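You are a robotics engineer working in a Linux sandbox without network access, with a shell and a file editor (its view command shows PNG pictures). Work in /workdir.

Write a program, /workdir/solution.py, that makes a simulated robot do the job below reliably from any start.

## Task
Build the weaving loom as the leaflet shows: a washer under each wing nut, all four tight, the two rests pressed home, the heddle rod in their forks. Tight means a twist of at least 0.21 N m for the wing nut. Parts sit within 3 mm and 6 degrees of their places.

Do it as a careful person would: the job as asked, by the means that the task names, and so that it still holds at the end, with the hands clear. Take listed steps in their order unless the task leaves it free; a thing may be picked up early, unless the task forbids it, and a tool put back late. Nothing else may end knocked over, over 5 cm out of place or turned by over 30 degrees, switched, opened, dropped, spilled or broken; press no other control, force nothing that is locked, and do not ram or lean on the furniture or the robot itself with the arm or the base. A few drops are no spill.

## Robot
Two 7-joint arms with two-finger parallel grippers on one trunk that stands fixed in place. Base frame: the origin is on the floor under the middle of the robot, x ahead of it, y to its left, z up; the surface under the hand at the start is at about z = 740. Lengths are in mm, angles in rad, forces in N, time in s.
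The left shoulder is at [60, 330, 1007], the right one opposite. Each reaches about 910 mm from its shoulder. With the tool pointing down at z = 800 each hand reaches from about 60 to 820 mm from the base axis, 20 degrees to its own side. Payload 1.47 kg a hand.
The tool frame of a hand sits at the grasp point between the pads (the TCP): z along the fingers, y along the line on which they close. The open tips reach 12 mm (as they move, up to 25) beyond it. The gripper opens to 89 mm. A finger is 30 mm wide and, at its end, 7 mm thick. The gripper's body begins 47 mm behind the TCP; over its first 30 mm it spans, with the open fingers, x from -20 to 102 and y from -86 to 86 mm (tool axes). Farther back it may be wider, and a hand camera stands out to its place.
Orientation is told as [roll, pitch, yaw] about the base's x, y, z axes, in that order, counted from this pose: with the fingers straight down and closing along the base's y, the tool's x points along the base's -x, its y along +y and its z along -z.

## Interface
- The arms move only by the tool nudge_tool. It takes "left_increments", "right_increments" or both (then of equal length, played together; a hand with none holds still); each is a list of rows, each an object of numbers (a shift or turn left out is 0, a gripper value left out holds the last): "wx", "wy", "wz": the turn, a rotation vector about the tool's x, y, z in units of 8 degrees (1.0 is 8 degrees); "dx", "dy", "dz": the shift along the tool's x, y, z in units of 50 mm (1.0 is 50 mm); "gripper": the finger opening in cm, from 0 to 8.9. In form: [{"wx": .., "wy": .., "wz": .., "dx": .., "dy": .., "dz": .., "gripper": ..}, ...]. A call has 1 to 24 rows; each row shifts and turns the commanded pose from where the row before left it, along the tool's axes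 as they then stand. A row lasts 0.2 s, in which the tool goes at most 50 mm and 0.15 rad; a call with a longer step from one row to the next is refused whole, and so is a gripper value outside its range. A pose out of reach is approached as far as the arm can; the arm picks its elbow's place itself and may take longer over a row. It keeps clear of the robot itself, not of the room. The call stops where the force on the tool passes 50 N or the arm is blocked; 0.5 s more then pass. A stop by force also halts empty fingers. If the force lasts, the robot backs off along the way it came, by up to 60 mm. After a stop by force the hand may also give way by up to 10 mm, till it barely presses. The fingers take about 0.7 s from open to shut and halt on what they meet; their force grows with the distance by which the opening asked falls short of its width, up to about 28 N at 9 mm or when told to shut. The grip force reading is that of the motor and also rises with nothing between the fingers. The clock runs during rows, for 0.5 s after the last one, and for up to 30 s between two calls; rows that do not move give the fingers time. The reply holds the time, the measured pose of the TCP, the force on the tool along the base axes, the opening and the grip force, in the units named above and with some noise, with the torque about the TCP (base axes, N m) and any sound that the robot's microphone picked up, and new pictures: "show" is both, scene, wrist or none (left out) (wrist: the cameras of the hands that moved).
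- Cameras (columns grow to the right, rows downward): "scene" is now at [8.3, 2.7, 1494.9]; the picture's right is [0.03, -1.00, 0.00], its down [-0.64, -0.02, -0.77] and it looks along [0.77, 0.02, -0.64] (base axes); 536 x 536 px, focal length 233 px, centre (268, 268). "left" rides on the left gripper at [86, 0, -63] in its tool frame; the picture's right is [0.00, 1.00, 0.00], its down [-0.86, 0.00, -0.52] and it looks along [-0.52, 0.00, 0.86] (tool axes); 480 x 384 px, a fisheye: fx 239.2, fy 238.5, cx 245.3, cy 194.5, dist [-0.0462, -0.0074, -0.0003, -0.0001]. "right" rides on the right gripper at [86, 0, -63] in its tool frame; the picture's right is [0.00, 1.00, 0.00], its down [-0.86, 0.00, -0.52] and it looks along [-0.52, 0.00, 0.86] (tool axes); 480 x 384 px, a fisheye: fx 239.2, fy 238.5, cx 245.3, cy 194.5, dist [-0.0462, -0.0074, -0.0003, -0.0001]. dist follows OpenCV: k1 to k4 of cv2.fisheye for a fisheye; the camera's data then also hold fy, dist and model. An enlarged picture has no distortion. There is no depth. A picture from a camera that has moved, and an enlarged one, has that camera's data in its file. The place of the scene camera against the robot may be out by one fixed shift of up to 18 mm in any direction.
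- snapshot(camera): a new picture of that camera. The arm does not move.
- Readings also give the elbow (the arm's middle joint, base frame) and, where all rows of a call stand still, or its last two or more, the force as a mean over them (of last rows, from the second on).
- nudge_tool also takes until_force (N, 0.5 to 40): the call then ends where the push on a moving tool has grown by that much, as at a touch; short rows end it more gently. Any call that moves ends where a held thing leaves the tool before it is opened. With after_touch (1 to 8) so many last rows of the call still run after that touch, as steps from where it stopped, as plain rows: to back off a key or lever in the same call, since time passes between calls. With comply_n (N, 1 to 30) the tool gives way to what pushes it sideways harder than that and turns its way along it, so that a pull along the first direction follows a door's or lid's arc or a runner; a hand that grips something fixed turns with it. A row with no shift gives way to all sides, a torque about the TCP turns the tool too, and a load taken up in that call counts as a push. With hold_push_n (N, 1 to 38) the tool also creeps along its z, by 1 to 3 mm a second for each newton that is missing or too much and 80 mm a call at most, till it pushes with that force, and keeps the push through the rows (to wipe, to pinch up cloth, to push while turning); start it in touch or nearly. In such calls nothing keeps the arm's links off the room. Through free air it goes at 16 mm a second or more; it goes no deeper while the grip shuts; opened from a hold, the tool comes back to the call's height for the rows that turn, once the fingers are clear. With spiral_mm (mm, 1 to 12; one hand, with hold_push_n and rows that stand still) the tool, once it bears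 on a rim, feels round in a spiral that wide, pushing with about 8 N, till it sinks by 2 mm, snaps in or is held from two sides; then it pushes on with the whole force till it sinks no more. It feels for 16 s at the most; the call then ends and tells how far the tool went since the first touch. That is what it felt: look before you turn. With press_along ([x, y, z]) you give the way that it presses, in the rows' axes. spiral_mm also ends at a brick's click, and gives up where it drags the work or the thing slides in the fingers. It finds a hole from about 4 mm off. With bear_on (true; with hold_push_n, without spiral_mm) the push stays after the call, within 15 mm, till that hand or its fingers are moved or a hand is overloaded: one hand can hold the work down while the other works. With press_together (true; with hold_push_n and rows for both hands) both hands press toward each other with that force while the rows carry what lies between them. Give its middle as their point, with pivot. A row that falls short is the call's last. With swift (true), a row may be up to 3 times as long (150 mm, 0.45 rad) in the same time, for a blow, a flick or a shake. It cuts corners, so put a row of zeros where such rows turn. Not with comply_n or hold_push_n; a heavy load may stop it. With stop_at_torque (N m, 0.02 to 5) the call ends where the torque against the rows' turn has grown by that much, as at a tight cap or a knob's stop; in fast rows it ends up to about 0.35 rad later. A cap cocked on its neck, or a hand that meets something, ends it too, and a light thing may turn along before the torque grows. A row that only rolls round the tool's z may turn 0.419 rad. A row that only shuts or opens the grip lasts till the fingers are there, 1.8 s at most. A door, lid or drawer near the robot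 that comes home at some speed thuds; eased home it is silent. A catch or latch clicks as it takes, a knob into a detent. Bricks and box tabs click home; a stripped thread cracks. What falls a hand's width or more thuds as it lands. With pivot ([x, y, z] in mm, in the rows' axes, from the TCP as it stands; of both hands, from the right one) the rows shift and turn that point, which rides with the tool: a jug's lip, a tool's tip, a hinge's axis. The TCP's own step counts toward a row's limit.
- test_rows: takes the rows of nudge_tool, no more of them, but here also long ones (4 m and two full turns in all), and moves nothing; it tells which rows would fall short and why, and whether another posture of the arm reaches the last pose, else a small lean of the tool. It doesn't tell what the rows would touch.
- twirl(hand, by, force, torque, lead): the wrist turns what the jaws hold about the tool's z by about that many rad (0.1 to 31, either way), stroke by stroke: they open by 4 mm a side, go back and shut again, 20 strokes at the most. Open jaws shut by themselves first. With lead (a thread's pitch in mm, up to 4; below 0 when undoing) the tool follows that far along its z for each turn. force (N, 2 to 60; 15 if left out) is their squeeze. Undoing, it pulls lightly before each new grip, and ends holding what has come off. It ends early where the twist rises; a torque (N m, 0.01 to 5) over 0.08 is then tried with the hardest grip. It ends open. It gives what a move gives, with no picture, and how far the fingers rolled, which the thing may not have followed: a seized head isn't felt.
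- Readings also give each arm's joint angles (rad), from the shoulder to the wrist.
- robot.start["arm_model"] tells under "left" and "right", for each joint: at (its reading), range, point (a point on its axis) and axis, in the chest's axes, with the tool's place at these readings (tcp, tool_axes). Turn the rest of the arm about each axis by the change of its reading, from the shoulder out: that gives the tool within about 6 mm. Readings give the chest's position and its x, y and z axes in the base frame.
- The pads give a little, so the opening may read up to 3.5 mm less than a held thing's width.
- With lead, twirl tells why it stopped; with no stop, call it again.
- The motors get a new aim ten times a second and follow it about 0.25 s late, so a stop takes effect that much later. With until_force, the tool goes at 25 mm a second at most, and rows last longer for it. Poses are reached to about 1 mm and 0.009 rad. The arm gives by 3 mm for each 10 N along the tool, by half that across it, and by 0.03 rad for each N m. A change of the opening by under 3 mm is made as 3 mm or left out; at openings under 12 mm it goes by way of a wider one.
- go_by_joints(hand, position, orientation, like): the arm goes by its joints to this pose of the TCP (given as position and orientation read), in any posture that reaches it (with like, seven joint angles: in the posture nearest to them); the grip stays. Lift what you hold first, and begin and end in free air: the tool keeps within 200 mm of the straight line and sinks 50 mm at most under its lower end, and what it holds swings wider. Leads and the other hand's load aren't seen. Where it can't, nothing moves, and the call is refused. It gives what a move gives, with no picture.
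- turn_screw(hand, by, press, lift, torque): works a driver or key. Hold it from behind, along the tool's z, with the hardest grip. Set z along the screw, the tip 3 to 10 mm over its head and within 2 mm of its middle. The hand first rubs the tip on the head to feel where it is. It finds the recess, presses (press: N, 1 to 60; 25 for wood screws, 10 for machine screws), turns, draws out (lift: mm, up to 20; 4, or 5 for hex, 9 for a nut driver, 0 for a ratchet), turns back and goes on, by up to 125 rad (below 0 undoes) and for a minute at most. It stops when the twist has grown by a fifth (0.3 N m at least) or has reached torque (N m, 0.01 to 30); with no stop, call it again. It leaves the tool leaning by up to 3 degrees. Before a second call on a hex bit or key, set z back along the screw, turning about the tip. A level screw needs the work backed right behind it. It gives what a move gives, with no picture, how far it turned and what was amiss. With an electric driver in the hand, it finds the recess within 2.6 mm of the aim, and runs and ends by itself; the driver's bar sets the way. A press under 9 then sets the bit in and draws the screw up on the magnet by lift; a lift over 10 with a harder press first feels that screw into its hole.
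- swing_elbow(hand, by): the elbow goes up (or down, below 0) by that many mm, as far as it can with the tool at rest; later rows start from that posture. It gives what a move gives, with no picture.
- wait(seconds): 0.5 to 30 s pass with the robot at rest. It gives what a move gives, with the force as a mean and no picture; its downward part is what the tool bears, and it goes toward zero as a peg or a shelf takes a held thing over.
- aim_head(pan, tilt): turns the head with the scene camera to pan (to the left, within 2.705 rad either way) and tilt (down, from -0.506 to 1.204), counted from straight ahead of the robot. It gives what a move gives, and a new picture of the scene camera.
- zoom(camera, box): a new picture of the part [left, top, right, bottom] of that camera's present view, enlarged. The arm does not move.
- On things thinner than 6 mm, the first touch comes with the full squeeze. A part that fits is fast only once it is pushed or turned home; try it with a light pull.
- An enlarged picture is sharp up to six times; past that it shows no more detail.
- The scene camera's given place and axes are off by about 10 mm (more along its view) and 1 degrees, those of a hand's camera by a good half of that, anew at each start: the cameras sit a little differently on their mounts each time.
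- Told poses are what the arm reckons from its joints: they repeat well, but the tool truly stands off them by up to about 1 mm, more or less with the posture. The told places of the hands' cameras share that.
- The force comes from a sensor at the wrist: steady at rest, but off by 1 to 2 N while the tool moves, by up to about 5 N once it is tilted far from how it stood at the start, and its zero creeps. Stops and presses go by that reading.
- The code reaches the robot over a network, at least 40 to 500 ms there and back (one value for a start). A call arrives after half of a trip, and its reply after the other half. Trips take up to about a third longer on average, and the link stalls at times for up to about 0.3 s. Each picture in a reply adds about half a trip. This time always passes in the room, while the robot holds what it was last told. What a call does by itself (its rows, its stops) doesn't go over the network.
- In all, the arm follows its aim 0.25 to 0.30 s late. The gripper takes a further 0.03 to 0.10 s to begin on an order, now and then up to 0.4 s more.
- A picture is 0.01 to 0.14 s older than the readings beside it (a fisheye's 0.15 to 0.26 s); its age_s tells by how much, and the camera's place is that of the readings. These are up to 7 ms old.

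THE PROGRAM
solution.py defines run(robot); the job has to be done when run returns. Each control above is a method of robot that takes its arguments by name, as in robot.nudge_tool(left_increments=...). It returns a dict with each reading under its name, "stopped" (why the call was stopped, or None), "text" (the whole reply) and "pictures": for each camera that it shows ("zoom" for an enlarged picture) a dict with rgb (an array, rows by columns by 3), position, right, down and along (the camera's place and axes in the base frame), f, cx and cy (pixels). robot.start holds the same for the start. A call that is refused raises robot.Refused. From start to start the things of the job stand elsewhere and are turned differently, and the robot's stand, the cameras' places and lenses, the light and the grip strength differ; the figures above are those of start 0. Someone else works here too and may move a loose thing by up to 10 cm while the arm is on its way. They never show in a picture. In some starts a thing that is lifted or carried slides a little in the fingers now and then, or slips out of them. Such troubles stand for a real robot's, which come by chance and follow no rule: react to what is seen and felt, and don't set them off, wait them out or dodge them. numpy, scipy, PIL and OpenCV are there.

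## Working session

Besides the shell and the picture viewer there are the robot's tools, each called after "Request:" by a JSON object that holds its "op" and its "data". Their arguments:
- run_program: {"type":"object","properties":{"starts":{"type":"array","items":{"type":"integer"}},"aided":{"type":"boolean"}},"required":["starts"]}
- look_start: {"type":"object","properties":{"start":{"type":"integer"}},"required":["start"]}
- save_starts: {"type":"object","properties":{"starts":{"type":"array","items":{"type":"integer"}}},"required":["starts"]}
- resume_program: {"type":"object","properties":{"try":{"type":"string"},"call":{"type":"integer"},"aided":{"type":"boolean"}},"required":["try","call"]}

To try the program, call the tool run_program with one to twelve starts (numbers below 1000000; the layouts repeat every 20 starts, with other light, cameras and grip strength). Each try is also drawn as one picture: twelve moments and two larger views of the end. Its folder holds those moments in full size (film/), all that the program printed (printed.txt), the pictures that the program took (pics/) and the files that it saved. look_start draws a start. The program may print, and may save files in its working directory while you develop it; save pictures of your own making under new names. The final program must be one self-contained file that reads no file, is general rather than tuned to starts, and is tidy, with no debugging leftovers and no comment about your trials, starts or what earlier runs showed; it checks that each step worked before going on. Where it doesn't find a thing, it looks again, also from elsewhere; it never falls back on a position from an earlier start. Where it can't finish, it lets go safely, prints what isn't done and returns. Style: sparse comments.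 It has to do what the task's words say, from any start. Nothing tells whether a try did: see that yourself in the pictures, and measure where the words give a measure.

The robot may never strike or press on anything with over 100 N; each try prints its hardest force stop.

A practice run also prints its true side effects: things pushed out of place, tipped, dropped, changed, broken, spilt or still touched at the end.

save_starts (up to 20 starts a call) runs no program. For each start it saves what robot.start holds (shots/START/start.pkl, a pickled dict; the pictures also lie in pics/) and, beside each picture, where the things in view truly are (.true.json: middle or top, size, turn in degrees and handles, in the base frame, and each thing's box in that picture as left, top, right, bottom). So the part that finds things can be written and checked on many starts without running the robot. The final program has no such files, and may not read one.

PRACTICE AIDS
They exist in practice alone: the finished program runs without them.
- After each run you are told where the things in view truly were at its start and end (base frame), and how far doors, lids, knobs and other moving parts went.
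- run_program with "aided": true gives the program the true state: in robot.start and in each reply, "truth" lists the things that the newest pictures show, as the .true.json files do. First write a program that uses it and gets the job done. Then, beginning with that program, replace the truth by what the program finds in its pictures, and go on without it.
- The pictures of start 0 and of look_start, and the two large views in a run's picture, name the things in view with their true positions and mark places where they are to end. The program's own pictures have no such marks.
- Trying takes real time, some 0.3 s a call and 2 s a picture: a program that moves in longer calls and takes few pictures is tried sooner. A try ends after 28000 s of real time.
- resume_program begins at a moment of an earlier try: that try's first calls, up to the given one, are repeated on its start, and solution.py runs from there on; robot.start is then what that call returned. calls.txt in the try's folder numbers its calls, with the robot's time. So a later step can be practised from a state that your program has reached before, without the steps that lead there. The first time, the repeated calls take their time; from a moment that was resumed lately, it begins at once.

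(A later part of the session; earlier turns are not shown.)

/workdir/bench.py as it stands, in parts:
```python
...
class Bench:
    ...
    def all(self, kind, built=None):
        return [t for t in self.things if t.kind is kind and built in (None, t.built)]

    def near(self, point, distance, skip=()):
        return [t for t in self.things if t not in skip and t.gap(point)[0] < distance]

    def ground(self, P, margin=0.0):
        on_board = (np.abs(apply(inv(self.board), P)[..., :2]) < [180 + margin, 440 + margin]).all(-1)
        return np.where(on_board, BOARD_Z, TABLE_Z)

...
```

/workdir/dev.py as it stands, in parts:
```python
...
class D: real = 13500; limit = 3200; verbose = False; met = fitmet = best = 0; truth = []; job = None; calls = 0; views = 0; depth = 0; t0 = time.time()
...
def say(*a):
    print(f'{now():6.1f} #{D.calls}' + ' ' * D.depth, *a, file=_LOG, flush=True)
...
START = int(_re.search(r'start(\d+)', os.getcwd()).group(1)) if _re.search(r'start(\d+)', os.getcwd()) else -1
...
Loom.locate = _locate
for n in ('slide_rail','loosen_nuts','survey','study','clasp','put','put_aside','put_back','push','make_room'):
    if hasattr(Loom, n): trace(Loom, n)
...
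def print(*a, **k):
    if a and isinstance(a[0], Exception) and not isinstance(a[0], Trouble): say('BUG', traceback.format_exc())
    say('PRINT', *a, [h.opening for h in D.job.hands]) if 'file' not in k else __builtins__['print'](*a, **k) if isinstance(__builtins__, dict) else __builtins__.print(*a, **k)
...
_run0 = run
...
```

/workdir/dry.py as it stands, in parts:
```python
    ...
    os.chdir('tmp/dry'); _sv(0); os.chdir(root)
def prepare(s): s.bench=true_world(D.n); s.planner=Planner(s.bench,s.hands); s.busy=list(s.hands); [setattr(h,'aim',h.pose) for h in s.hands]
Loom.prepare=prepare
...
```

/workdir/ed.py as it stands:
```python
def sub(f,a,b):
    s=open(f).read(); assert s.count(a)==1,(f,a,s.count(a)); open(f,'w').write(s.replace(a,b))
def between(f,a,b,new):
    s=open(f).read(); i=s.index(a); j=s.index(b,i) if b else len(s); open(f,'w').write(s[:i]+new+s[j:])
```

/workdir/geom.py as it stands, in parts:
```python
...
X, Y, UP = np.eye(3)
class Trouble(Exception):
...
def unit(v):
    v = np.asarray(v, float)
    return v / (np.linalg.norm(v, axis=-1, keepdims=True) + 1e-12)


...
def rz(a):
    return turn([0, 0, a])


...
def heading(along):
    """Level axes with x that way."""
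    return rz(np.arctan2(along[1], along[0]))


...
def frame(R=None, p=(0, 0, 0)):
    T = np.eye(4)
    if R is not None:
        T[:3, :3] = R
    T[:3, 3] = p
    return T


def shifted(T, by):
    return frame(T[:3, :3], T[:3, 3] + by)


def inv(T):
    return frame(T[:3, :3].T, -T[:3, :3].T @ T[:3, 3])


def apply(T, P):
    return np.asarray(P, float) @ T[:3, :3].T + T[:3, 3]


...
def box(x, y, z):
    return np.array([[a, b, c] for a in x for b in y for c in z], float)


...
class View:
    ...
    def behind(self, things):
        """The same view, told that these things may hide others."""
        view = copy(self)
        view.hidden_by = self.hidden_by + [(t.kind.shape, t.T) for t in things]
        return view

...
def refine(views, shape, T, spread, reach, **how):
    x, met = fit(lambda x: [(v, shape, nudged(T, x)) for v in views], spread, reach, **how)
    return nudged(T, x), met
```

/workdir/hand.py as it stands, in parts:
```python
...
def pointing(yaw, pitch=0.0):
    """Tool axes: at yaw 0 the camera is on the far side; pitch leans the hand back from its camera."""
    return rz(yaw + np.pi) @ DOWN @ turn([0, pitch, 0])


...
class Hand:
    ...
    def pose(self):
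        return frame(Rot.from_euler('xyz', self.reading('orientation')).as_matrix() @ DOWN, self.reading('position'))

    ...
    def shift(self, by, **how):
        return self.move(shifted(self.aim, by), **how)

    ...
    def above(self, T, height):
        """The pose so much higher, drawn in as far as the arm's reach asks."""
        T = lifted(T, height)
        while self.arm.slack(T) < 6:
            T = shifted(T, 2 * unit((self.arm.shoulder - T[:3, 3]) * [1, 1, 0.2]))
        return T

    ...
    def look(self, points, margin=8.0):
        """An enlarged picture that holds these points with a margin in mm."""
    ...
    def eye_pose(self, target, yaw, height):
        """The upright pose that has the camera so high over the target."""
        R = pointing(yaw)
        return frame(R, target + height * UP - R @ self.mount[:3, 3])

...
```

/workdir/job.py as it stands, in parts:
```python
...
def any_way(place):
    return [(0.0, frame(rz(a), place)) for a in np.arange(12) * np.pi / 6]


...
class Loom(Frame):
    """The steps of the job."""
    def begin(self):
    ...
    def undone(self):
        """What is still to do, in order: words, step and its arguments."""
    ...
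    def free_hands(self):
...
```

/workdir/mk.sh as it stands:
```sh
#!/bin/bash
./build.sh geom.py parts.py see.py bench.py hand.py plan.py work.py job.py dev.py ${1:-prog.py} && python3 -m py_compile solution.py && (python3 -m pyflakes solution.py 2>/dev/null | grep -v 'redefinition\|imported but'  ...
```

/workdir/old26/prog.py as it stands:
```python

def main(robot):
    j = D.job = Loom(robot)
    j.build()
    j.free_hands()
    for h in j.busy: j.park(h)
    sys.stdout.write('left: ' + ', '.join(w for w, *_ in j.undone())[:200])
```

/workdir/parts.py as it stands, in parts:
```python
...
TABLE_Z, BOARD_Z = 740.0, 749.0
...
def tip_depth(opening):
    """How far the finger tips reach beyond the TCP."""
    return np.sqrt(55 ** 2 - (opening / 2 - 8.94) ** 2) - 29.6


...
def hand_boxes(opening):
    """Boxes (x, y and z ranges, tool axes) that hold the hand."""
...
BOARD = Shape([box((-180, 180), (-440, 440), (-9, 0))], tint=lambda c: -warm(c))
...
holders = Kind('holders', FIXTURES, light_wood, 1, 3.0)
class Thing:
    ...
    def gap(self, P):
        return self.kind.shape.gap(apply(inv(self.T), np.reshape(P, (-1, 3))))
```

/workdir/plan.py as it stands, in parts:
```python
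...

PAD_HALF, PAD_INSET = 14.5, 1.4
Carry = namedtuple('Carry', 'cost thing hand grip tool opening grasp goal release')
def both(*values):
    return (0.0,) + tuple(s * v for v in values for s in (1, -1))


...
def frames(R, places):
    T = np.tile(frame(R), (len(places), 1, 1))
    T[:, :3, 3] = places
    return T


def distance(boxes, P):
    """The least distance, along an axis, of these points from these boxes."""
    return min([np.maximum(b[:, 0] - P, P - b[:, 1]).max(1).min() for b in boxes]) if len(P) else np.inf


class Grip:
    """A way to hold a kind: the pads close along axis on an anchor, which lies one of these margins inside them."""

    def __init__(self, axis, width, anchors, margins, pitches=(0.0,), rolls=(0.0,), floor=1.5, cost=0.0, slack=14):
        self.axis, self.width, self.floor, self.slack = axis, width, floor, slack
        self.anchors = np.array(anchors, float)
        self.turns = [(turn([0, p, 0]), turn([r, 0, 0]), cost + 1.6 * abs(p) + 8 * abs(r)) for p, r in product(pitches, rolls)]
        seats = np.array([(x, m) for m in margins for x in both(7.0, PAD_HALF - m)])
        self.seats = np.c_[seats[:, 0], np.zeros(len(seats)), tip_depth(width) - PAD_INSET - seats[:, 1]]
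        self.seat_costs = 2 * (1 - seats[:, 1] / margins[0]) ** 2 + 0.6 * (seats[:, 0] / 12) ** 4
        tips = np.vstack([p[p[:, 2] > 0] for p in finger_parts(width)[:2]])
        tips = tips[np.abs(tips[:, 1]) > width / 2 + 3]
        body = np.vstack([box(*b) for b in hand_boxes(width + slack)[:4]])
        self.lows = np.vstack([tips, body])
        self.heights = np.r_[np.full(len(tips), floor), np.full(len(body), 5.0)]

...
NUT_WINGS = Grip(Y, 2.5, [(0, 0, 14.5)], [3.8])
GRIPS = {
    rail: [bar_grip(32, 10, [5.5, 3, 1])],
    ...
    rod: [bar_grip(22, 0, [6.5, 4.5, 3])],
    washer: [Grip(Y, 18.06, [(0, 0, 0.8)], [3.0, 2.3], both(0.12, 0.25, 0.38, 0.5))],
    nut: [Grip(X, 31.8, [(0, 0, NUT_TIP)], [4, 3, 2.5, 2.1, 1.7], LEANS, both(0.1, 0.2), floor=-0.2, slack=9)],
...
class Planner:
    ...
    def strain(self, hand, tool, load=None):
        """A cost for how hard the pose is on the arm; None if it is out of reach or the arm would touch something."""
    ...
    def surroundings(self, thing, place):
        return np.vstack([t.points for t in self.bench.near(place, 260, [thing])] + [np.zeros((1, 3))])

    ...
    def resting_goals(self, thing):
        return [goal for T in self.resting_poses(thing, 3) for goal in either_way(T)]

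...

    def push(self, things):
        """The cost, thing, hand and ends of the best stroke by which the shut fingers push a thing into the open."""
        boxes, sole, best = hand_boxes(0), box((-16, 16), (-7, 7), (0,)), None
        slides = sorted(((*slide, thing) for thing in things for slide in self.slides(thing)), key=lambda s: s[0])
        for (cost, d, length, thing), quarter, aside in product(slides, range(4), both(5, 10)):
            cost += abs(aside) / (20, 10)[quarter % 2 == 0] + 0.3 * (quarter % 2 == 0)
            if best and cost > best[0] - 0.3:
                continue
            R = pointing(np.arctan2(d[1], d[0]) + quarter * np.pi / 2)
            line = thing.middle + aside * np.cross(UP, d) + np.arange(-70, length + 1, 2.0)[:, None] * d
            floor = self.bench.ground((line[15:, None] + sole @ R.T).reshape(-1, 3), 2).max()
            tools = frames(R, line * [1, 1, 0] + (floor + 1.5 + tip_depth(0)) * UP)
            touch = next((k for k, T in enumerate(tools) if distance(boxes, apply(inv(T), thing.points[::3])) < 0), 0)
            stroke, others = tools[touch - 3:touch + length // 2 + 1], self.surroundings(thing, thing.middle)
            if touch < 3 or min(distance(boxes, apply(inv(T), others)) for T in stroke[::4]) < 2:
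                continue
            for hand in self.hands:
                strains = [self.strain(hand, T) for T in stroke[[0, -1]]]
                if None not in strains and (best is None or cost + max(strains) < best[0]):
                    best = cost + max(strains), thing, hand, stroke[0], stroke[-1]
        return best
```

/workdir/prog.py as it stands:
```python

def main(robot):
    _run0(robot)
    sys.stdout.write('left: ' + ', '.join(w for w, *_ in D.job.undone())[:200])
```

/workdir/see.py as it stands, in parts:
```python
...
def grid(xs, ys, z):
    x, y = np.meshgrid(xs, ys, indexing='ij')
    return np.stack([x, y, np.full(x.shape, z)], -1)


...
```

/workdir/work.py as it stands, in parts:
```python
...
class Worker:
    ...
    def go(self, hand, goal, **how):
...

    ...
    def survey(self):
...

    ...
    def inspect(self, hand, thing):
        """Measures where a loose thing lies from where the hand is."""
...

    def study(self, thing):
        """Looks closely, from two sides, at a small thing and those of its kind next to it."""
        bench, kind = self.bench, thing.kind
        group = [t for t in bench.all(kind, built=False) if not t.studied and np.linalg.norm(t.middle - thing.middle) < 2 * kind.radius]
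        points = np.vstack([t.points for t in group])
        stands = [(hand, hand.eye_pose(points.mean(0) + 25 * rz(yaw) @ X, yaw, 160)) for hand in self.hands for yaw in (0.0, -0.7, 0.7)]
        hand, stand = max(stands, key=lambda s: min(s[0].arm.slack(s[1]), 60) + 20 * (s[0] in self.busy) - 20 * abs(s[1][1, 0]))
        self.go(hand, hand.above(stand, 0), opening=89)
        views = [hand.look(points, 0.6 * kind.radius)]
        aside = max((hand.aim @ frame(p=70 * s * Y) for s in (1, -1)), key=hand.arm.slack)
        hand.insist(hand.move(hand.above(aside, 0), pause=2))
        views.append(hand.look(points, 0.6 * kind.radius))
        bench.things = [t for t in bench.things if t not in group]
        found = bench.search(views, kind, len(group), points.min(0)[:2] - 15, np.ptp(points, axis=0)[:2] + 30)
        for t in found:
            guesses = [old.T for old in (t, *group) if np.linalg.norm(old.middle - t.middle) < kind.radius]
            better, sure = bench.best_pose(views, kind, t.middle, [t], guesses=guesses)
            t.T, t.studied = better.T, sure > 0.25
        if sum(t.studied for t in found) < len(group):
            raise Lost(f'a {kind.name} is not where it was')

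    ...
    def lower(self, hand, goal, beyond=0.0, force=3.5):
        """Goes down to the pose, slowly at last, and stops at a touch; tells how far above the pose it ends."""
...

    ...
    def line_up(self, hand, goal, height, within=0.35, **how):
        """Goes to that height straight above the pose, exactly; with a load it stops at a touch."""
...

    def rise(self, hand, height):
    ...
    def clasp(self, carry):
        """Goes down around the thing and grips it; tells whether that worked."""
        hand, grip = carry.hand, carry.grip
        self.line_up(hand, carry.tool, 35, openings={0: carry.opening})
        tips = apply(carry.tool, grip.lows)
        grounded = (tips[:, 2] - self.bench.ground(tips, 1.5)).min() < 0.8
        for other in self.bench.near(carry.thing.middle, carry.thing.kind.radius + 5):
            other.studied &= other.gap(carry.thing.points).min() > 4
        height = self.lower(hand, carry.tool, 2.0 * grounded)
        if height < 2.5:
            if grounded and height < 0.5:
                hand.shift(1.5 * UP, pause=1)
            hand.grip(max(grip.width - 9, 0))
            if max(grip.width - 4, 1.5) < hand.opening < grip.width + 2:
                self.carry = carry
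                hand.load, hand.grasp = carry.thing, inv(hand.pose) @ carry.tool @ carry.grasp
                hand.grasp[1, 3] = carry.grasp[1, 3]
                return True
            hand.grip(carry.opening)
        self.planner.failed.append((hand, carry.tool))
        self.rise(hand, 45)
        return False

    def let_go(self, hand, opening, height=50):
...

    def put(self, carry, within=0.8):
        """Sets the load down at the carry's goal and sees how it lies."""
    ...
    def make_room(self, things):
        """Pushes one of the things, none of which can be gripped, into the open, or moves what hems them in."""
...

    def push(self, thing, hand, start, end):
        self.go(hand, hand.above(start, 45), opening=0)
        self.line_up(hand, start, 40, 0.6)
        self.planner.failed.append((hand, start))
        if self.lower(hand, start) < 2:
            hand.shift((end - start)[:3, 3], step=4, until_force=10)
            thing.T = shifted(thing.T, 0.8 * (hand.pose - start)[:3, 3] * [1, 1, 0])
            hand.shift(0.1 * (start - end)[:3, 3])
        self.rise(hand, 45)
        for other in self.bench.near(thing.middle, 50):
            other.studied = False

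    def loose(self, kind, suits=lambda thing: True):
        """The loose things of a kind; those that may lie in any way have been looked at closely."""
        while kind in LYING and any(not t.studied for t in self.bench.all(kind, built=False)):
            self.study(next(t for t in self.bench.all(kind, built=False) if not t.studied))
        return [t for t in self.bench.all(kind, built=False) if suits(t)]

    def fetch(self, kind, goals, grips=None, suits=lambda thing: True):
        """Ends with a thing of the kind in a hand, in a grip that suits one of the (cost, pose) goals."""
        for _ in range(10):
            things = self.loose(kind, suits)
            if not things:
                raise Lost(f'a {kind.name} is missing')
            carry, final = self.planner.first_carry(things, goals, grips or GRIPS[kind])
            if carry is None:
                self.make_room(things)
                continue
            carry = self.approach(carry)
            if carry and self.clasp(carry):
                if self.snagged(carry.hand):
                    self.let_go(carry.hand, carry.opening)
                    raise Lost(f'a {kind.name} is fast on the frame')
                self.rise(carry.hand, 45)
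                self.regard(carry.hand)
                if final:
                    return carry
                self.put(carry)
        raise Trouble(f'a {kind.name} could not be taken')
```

```bash
cd /workdir; grep -n "STEP\|PRINT" runs/026_start231/dev.log | sed -E 's/ +/ /g' | cut -d: -f2 | cut -c1-70 | tr '\n' ';' | cut -c1-1200; echo; ./lf 026_start231 270 420 130 | head -48; echo; grep -B6 -A1 "slipped" runs/026_start220/dev.log | sed -E 's/ +/ /g' | cut -c1-150 | head -20
```

```text
 0.0 #0 STEP begin; 48.5 #48 STEP lay_rail; 96.8 #75 STEP lay_rail; 136.5 #105 STEP lay_rail; 156.3 #118 PRINT a rail has slipped out of the hand [22.9, 88.8]; 174.6 #144 STEP lay_rail; 225.5 #175 STEP check; 240.4 #186 STEP lay_beam 0; 282.4 #219 STEP lay_beam 1; 321.5 #250 STEP put_washer 0; 363.8 #277 STEP put_washer 2; 407.2 #304 STEP put_washer 1; 449.2 #332 STEP put_washer 3; 541.5 #393 PRINT a washer does not go onto its stud [24.1, 17.8]; 593.4 #439 STEP square; 620.7 #453 STEP check; 633.7 #464 STEP put_washer 0; 736.0 #518 STEP put_washer 3; 816.8 #550 PRINT there is no way to take a washer [31.4, 88.8]; 857.8 #588 STEP put_washer 3; 933.3 #620 PRINT there is no way to take a washer [88.4, 88.8]; 975.5 #658 STEP put_washer 3; 975.5 #658 PRINT a washer is missing [88.4, 88.8];1018.8 #694 STEP square;1049.1 #711 STEP check;1062.2 #722 STEP put_washer 3;1134.6 #752 PRINT there is no way to take a washer [88.8, 88.8];1173.7 #790 STEP put_washer 3;1191.9 #795 PRINT a washer is not where it was [88.8, 23.7];1234.9 #835 STEP put_washer 3;1460.9 #923 PRINT there is no way to take a washer [88.8, 54.4];

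271 lower 4.15 miss [-0.03 0.13] F [0.1 -0.4 -0.6] w 30.0
275 lower -0.45 miss [0.27 0.43] F [0.2 -0.1 -0.3] w 30.0
278 lower -0.45 miss [-0.53 0.03] F [0.9 0.3 2.5] w 30.0
282 gauge v84 beam 0 met 0.97 [0. 0.7 -0.6]
282 STEP lay_beam 1
282 (<[458. 322. 752.] left c0.8 w30+14 p0/r0->p-0 [622. 84. 769.]> True) 0.1s
287 inspect v86 l <beam [457. 320.8 739.4] yaw 89.9 tilt 0.0> d [-0.7 0.5 -1.1 -0.2 -0.5 -0.1] met 0.99
287 clasp <[457. 321. 751.] left c0.9 w30+14 p-0/r-0->p0 [622. 84. 769.]>
294 lower -0.13 miss [-0.29 0.27] F [0.3 -0.2 0.3] w 44.4
295 grip 21 30.0
297 regard v88 l w 30.0 [-0.4 0.1 29.6] yaw 180.0 tilt 179.6 d [-0.3 0.1 0. 0. -0.3 -0.6] met 0.99
303 regard v90 l w 30.0 [-0.3 0.1 32.1] yaw 179.9 tilt 179.5 d [-0.1 -0. -2.5 0.2 -0. 0.] met 0.94
303 refit v92 [-0.4 1.3 0.] -0.3 met 0.90
315 lower 0.15 miss [0.02 -0.14] F [0.7 -0.6 -0.1] w 30.0
318 lower -0.25 miss [0.02 -0.24] F [-0.7 -0.2 2.6] w 30.0
321 gauge v94 beam 1 met 0.97 [0.7 0.3 -0.3]
321 STEP put_washer 0
321 (<[571. -174. 757.] left c1.5 w18+14 p0/r-0->p0 [718. 319. 791.]> True) 4.6s
331 inspect v96 l <washer [570.3 -173.7 756.6] yaw -0.1 tilt 0.0> d [-0.3 0.6 0.6 -0. 0. 0.] met 0.82
331 clasp <[570. -174. 757.] left c1.0 w18+14 p0/r0->p0 [718. 319. 791.]>
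338 lower 0.18 miss [-0.38 0.28] F [0.2 -0.6 0.8] w 32.6
339 grip 9.1 18.1
341 regard v97 l w 18.1 [-0.6 -0. 22.6] yaw 1.2 tilt 179.5 d [-0.9 0. -0.1 -0.6 0.5 -2.] met 0.88
351 refit v98 [-0.4 -0. 0.] 0.0 met 0.86
351 regard v100 l w 17.8 [-0.6 -0.1 19.7] yaw 4.1 tilt 179.3 d [0. -0. 3. 0.1 0.5 -5.2] met 0.87
360 lower 1.28 miss [0.26 -0.85] F [-0.9 -0.6 3.9] w 17.8
363 gauge v101 washer 0 met 0.77 [0.4 -0.4 0.2]
363 STEP put_washer 2
363 (<[631. -174. 757.] left c3.7 w18+14 p-22/r0->p-22 [533. 322. 790.]> True) 3.2s
374 inspect v102 l <washer [628.4 -174.5 757.] yaw -0.1 tilt 0.0> d [-2.4 -0.2 1. 0. -0.1 0.] met 0.90
374 clasp <[628. -174. 758.] left c3.2 w18+14 p-22/r0->p-22 [533. 322. 790.]>
380 lower -0.06 miss [-0.08 0.19] F [0.1 -0.1 0.6] w 31.4
381 grip 9.1 18.1
383 regard v103 l w 18.1 [11.5 -0.1 22.] yaw 179.7 tilt 158.4 d [0.3 -0.1 -0.1 -0. -0.3 0.5] met 0.87
394 refit v104 [3.7 -15.2 0.] -8.6 met 0.63
394 regard v106 l w 18.1 [11.4 -0.1 22.2] yaw 179.5 tilt 158.3 d [0.2 -0. -0.1 -0. 0.1 0.4] met 0.85
404 lower 0.25 miss [0.37 0.13] F [-0.6 -0.5 3.2] w 18.1
407 gauge v107 washer 2 met 0.76 [1.4 -0.4 0.9]
407 STEP put_washer 1
407 (<[691. -174. 757.] right c2.1 w18+14 p0/r-0->p0 [680. 44. 790.]> True) 3.7s
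418 inspect v108 r <washer [690.2 -174. 757.1] yaw -0.1 tilt 0.0> d [-0.9 0.4 1.1 -0. 0. -0.] met 0.85
418 clasp <[690. -174. 758.] right c1.5 w18+14 p0/r0->p0 [680. 44. 790.]>


 296.6 #234 first_carry .. .. .. -> (<[ 690. -126. 757.] left c3.7 w18+14 p29/r-0->p29 [721. 100. 792.]> True) 2.4s
 303.8 #238 inspect v80 l <washer [ 688.7 -125.2 756.2] yaw -0.1 tilt 0.0> d [-1.2 0.8 0.2 -0. -0. 0. ] met 0.76
 303.8 #238 clasp <[ 689. -125. 757.] left c3.2 w18+14 p29/r0->p29 [721. 100. 792.]>
 308.4 #240 lower 0.13 miss [0.05 0.18] F [0.5 0.2 0.1] w 32.0
 309.4 #241 grip 9.1 17.9
 311.4 #243 regard v81 l w 17.9 [-10. -0. 20.6] yaw 0.8 tilt 151.6 d [ 1.3 0. 2.2 0. -0.6 -1.7] met 0.96
 316.1 #246 PRINT a washer has slipped out of the hand [9.9, 88.8]
 316.1 #246 survey
```

```bash
cd /workdir; cat > tmp/e3.py <<'E'
import sys; sys.path.insert(0,'/workdir')
from ed import *
sub('plan.py','floor=1.5, cost=0.0, slack=14):','floor=1.5, cost=0.0, slack=14, aside=None):')
sub('plan.py','for m in margins for x in both(7.0, PAD_HALF - m)])','for m in margins for x in aside or both(7.0, PAD_HALF - m)])')
sub('plan.py','GRIPS = {','OVER_EDGE = Grip(Y, 16, [(0, 0, 0.8)], [3.0], aside=(21.6, -21.6), slack=16)\nGRIPS = {')
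sub('plan.py','both(0.12, 0.25, 0.38, 0.5))],','both(0.12, 0.25, 0.38, 0.5)), OVER_EDGE],')
sub('plan.py','PAD_HALF, PAD_INSET = 14.5, 1.4','PAD_HALF, PAD_INSET, INSIDE_EDGE = 14.5, 1.4, 3.0')
between('plan.py','    def push(self, things)','','''    def slides_to_edge(self, thing):
        """The same for a washer that lies flat, toward where it overhangs the edge of what it lies on."""
        others = [t for t in self.bench.things if t is not thing]
        under = next((t for t in others if t.gap(thing.middle - 2.5 * UP)[0] < 0), self.bench.holders)

        def solid(P):
            return (self.bench.ground(P) > P[:, 2]) | np.any([t.gap(P) < 0 for t in others], 0)

        def free(start, d, first, last, half):
            lane = grid(np.arange(first, last, 4.0), np.linspace(-half, half, 9), 2).reshape(-1, 3)
            return not solid(start + lane @ heading(d).T).any()

        ways = [under.T[:3, :3] @ rz(k * np.pi / 4) @ X for k in range(8)]
        for e, first in [(X, 0)] + list(product(ways, (25, 60, 110, 180))):
            start = thing.middle + first * e
            for d in ways[::2] if free(thing.middle, e, 8, first + 12 * (first > 0), 8) else ():
                edge = solid(start - 2.5 * UP + np.arange(0, 380, 0.25)[:, None] * d).argmin() / 4
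                slack = max(hand.arm.slack(frame(pointing(0), start + (edge + 22) * d + 50 * UP)) for hand in self.hands)
                if edge and slack > 10 and free(start, d, 8, edge, 8) and free(start, d, edge - 5, edge + 40, 30):
                    length = edge - INSIDE_EDGE if edge < 30 else min(edge - 15, 150)
                    yield ((first + edge) / 100 + 1, e, first) if first else (edge / 100, d, length)

    def push(self, things):
        """The cost, thing, hand, start, touch and way of the best stroke by which the shut fingers push a thing into the open."""
        flat, boxes, sole, best = things[0].kind is washer, hand_boxes(0), box((-16, 16), (-7, 7), (0,)), None
        slides = [(*slide, thing) for thing in things for slide in (self.slides_to_edge if flat else self.slides)(thing)]
        for (cost, d, length, thing), quarter, aside in product(sorted(slides, key=lambda s: s[0]), range(flat, 4, 1 + flat), both(5, 10)):
            cost += abs(aside) / (20, 10)[quarter % 2 == 0] + 0.3 * (quarter % 2 == 0)
            if best and cost > best[0] - 0.3:
                continue
            R, points = pointing(np.arctan2(d[1], d[0]) + quarter * np.pi / 2), thing.points[::1 if flat else 3]
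            line = thing.middle + aside * np.cross(UP, d) + np.arange(-70, length + 1, 2.0)[:, None] * d
            floor = max(self.bench.ground((line[15:, None] + sole @ R.T).reshape(-1, 3), 2).max(), flat * points[:, 2].min())
            tools = frames(R, line * [1, 1, 0] + (floor + 1.4 + tip_depth(0)) * UP)
            gaps = np.array([distance(boxes, apply(inv(T), points)) for T in tools[:36]])
            k = (gaps < 0).argmax()
            if k < 3:
                continue
            others, touch = self.surroundings(thing, thing.middle + length / 2 * d), shifted(tools[k - 1], gaps[k - 1] * d)
            stroke = [shifted(touch, s * d) for s in np.linspace(-5, length, int(length / 8) + 2)]
            if min(distance(boxes, apply(inv(T), others[others[:, 2] > floor + 0.5])) for T in stroke) < 2:
                continue
            for hand in self.hands:
                strains = [self.strain(hand, T) for T in (stroke[0], stroke[-1])]
                if None not in strains and (best is None or cost + max(strains) < best[0]):
                    best = cost + max(strains), thing, hand, touch, d, length
        return best
''')
sub('plan.py','The cost, thing, hand, start, touch and way of the best stroke by which the shut fingers push a thing into the open.','The best stroke by which the shut fingers push a thing: its cost, thing, hand, first touch, direction and length.')
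between('work.py','    def push(self, thing','    def loose(self','''    def edge_out(self, thing):
        """Pushes a washer that lies flat toward an edge, over which its rim can be pinched."""
        hand = self.stand_over(thing.middle, 140)
        self.inspect(hand, thing)
        view = hand.look(thing.middle, 45).behind(self.bench.near(thing.middle, 120, [self.bench.holders]))
        self.bench.holders.T = refine([view], BOARD, self.bench.board, [1, 1, 0, 0, 0, 0], 2)[0]
        stroke = self.planner.push([thing])
        if stroke is None:
            raise Trouble('a washer lies flat and cannot be brought to an edge')
        thing.T = frame(heading(stroke[4]), thing.T[:3, 3])
        if stroke[5] > 0.7:
            self.push(*stroke[1:])

    def push(self, thing, hand, touch, d, length):
        start = shifted(touch, -5 * d)
        self.go(hand, hand.above(start, 45), opening=0)
        self.line_up(hand, start, 40, 0.6)
        self.planner.failed.append((hand, start))
        if self.lower(hand, start) < 2:
            hand.shift((length - (hand.pose - touch)[:3, 3] @ d) * d, step=4, until_force=10)
            thing.T = shifted(thing.T, max((hand.pose - touch)[:3, 3] @ d, 0) * d)
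            hand.shift(-4 * d)
        self.rise(hand, 45)
        for other in self.bench.near(thing.middle, 50):
            other.studied = False

''')
sub('work.py','''            if carry is None:
                self.make_room(things)
                continue
''','''            if carry is None:
                self.edge_out(things[0]) if kind is washer else self.make_room(things)
                continue
''')
sub('work.py','''        stands = [(hand, hand.eye_pose(points.mean(0) + 25 * rz(yaw) @ X, yaw, 160)) for hand in self.hands for yaw in (0.0, -0.7, 0.7)]
        hand, stand = max(stands, key=lambda s: min(s[0].arm.slack(s[1]), 60) + 20 * (s[0] in self.busy) - 20 * abs(s[1][1, 0]))
        self.go(hand, hand.above(stand, 0), opening=89)
''','''        hand = self.stand_over(points.mean(0), 160)
''')
sub('work.py','''    def study(self, thing):''','''    def stand_over(self, point, height):
        """Brings a hand's camera so high over the point, and gives that hand."""
        stands = [(hand, hand.eye_pose(point + 25 * rz(yaw) @ X, yaw, height)) for hand in self.hands for yaw in (0.0, -0.7, 0.7)]
        hand, stand = max(stands, key=lambda s: min(s[0].arm.slack(s[1]), 60) + 20 * (s[0] in self.busy) - 20 * abs(s[1][1, 0]))
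        self.go(hand, hand.above(stand, 0), opening=89)
        return hand

    def study(self, thing):''')
sub('work.py','''                hand.shift(1.5 * UP, pause=1)
''','''                hand.shift(1.5 * UP, pause=1)
            if grip is OVER_EDGE:
                hand.shift(4.5 * unit((carry.thing.middle - hand.pose[:3, 3]) * [1, 1, 0]), step=0.7, until_force=3)
''')
sub('dev.py',"'make_room'):","'make_room','edge_out'):")
open('prog.py','w').write('''
def washer_trial(robot, k):
    j = Loom(robot); j.begin(); out = []; rng = np.random.default_rng(k)
    global INSIDE_EDGE
    for n in range(4):
        INSIDE_EDGE = (3.0, 2.4, 3.4, 3.0)[n]
        spots = [apply(j.bench.board, [x, y, 0]) for x in (-140, -100, -50) for y in (-200, -150, -100, -50, 0, 50, 100)]
        spots = [p for p in spots if min(t.gap(p)[0] for t in j.bench.things) > 38]
        p = spots[rng.integers(len(spots))]
        try:
            carry = j.fetch(washer, any_way(p + 6 * UP), suits=lambda t: t.T[2, 3] > BOARD_Z + 5); hand, thing = carry.hand, carry.thing
            tool = carry.goal @ inv(hand.grasp)
            j.go(hand, hand.above(tool, 35)); j.lower(hand, tool, 1.0); j.let_go(hand, 32, 42)
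            thing.T = frame(p=p); say('FLAT', p.round())
            if n == 0 and 'Fake' not in str(robot):
                j.survey(); thing = min(j.bench.all(washer), key=lambda t: t.T[2, 3])
            carry = j.fetch(washer, j.planner.resting_goals(thing), suits=lambda t: t is thing)
            j.put(carry); out.append('ok')
        except Trouble as e:
            print(e); out.append(str(e)); j.free_hands(); j.survey()
    sys.stdout.write(str(out))

def main(robot):
    if START >= 900 or os.environ.get('W'): return washer_trial(robot, max(START, 0) + getattr(D, 'n', 0))
    _run0(robot)
    sys.stdout.write('left: ' + ', '.join(w for w, *_ in D.job.undone())[:200])
''')
sub('dry.py','def prepare(s):','def refine(v,s,T,*a,**k): return T,1.0\ndef prepare(s):')
E
python3 tmp/e3.py && ./mk.sh && W=1 timeout 500 python3 dry.py "[10,15]"; grep "FLAT\|first_carry\|push\|PRINT\|BUG" tmp/dry/10.log | sed -E 's/ +/ /g; s/\.\. //g' | head -30 | cut -c1-170
```

```text
['ok', 'a washer lies flat and cannot be brought to an edge', 'ok', 'ok']
10: t 423 cpu 31 jumps 38 clasp:7 pushed:9 PRINT:1['ok', 'ok', 'ok', 'ok']
15: t 501 cpu 21 jumps 46 clasp:8 pushed:10 0.0 #0 first_carry -> (<[569. -75. 758.] left c0.6 w18+14 p0/r0->p0 [639. 220. 755.]> True) 0.3s
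 32.4 #0 FLAT [639. 220. 749.]
 32.4 #0 first_carry -> (None True) 0.8s
 37.6 #0 push <washer [639. 220. 749.] yaw -90.0 tilt 0.0> left [639. 236. 775.1] [-0.0, -1.0, 0.0] 110
 56.8 #0 pushed <washer [639. 110. 749.] yaw -90.0 tilt 0.0> [ 0. -110.]
 56.8 #0 first_carry -> (None True) 0.6s
 62.0 #0 push <washer [639. 110. 749.] yaw -135.0 tilt 0.0> left [643.3 128.4 775.1] [-0.71, -0.71, 0.0] 25
 76.9 #0 pushed <washer [621.3 92.3 749. ] yaw -135.0 tilt 0.0> [-18. -18.]
 76.9 #0 first_carry -> (None True) 0.6s
 82.8 #0 push <washer [621.3 92.3 749. ] yaw -135.0 tilt 0.0> left [632.7 103.7 775.1] [-0.71, -0.71, 0.0] 25
 97.7 #0 pushed <washer [603.7 74.6 749. ] yaw -135.0 tilt 0.0> [-18. -18.]
 97.7 #0 first_carry -> (None True) 0.5s
 103.5 #0 push <washer [603.7 74.6 749. ] yaw 180.0 tilt 0.0> left [619.7 74.6 775.1] [-1.0, 0.0, 0.0] 79.75
 122.1 #0 pushed <washer [523.9 74.6 749. ] yaw 180.0 tilt 0.0> [-80. 0.]
 122.1 #0 first_carry -> (None True) 0.6s
 128.9 #0 push <washer [523.9 74.6 749. ] yaw 180.0 tilt 0.0> left [539.9 74.6 775.1] [-1.0, 0.0, 0.0] 12.00
 144.0 #0 pushed <washer [511.9 74.6 749. ] yaw 180.0 tilt 0.0> [-12. 0.]
 144.0 #0 first_carry -> (<[512. 75. 750.] left c7.0 w16+16 p0/r0->p0 [569. -75. 757.]> True) 0.6s
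 173.6 #0 first_carry -> (<[570. -75. 757.] left c0.3 w18+14 p0/r-0->p0 [639. 270. 755.]> True) 0.1s
 197.4 #0 FLAT [639. 270. 749.]
 197.4 #0 first_carry -> (None True) 0.5s
 204.6 #0 PRINT a washer lies flat and cannot be brought to an edge [89.0, 88.8]
 206.8 #0 first_carry -> (<[629. -75. 758.] left c0.7 w18+14 p0/r0->p0 [549. 70. 755.]> True) 0.3s
 231.7 #0 FLAT [549. 70. 749.]
 231.7 #0 first_carry -> (None True) 0.6s
 236.9 #0 push <washer [549. 70. 749.] yaw 180.0 tilt 0.0> right [565. 70. 775.1] [-1.0, 0.0, 0.0] 25.00
 259.4 #0 pushed <washer [524. 70. 749.] yaw 180.0 tilt 0.0> [-25. 0.]
 259.4 #0 first_carry -> (None True) 0.6s
 265.9 #0 push <washer [524. 70. 749.] yaw 180.0 tilt 0.0> right [540. 70. 775.1] [-1.0, 0.0, 0.0] 11.60
 280.8 #0 pushed <washer [512.4 70. 749. ] yaw 180.0 tilt 0.0> [-12. 0.]
```

```bash
cd /workdir && ./mk.sh && time python3 dry.py "[10,15]" 2>&1 | tail -20; cat prog.py; wc -l *.py | tail -40
```

```text
left: 
10: t 1257 cpu 63 jumps 100 clasp:21 pushed:1 PRINT:1left: 
15: t 1208 cpu 40 jumps 92 clasp:20 PRINT:1
def washer_trial(robot, k):
    j = Loom(robot); j.begin(); out = []; rng = np.random.default_rng(k)
    global INSIDE_EDGE
    for n in range(4):
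        INSIDE_EDGE = (3.0, 2.4, 3.4, 3.0)[n]
        spots = [apply(j.bench.board, [x, y, 0]) for x in (-140, -100, -50) for y in (-200, -150, -100, -50, 0, 50, 100)]
        spots = [p for p in spots if min(t.gap(p)[0] for t in j.bench.things) > 38]
        p = spots[rng.integers(len(spots))]
        try:
            carry = j.fetch(washer, any_way(p + 6 * UP), suits=lambda t: t.T[2, 3] > BOARD_Z + 5); hand, thing = carry.hand, carry.thing
            tool = carry.goal @ inv(hand.grasp)
            j.go(hand, hand.above(tool, 35)); j.lower(hand, tool, 1.0); j.let_go(hand, 32, 42)
            thing.T = frame(p=p); say('FLAT', p.round())
            if n == 0 and 'Fake' not in str(robot):
                j.survey(); thing = min(j.bench.all(washer), key=lambda t: t.T[2, 3])
            carry = j.fetch(washer, j.planner.resting_goals(thing), suits=lambda t: t is thing)
            j.put(carry); out.append('ok')
        except Trouble as e:
            print(e); out.append(str(e)); j.free_hands(); j.survey()
    sys.stdout.write(str(out))

def main(robot):
    if START >= 900 or os.environ.get('W'): return washer_trial(robot, max(START, 0) + getattr(D, 'n', 0))
    _run0(robot)
    sys.stdout.write('left: ' + ', '.join(w for w, *_ in D.job.undone())[:200])
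   344 hand.py
   606 job.py
    23 kin.py
    18 mont.py
   118 parts.py
   284 plan.py
    26 prog.py
     9 prog_r.py
    43 prog_w.py
    41 prog_x.py
   139 see.py
    14 showlog.py
  2570 solution.py
    18 t_arm.py
    18 t_aud.py
    15 t_aud2.py
    18 t_board.py
    14 t_board2.py
    22 t_cal.py
    34 t_col.py
    10 t_d.py
    45 t_det.py
    22 t_gauge.py
    30 t_loc.py
    30 t_mos.py
    15 t_nut.py
    17 t_pin.py
    24 t_plan.py
     7 t_prof.py
    14 t_ref.py
    35 t_refit.py
    19 t_reg.py
     9 t_roll.py
    21 t_route.py
    12 t_shear.py
     6 t_show.py
    28 t_sight.py
    23 t_st.py
   330 work.py
  6302 total
real	2m14.169s
user	1m44.111s
sys	0m0.992s
```

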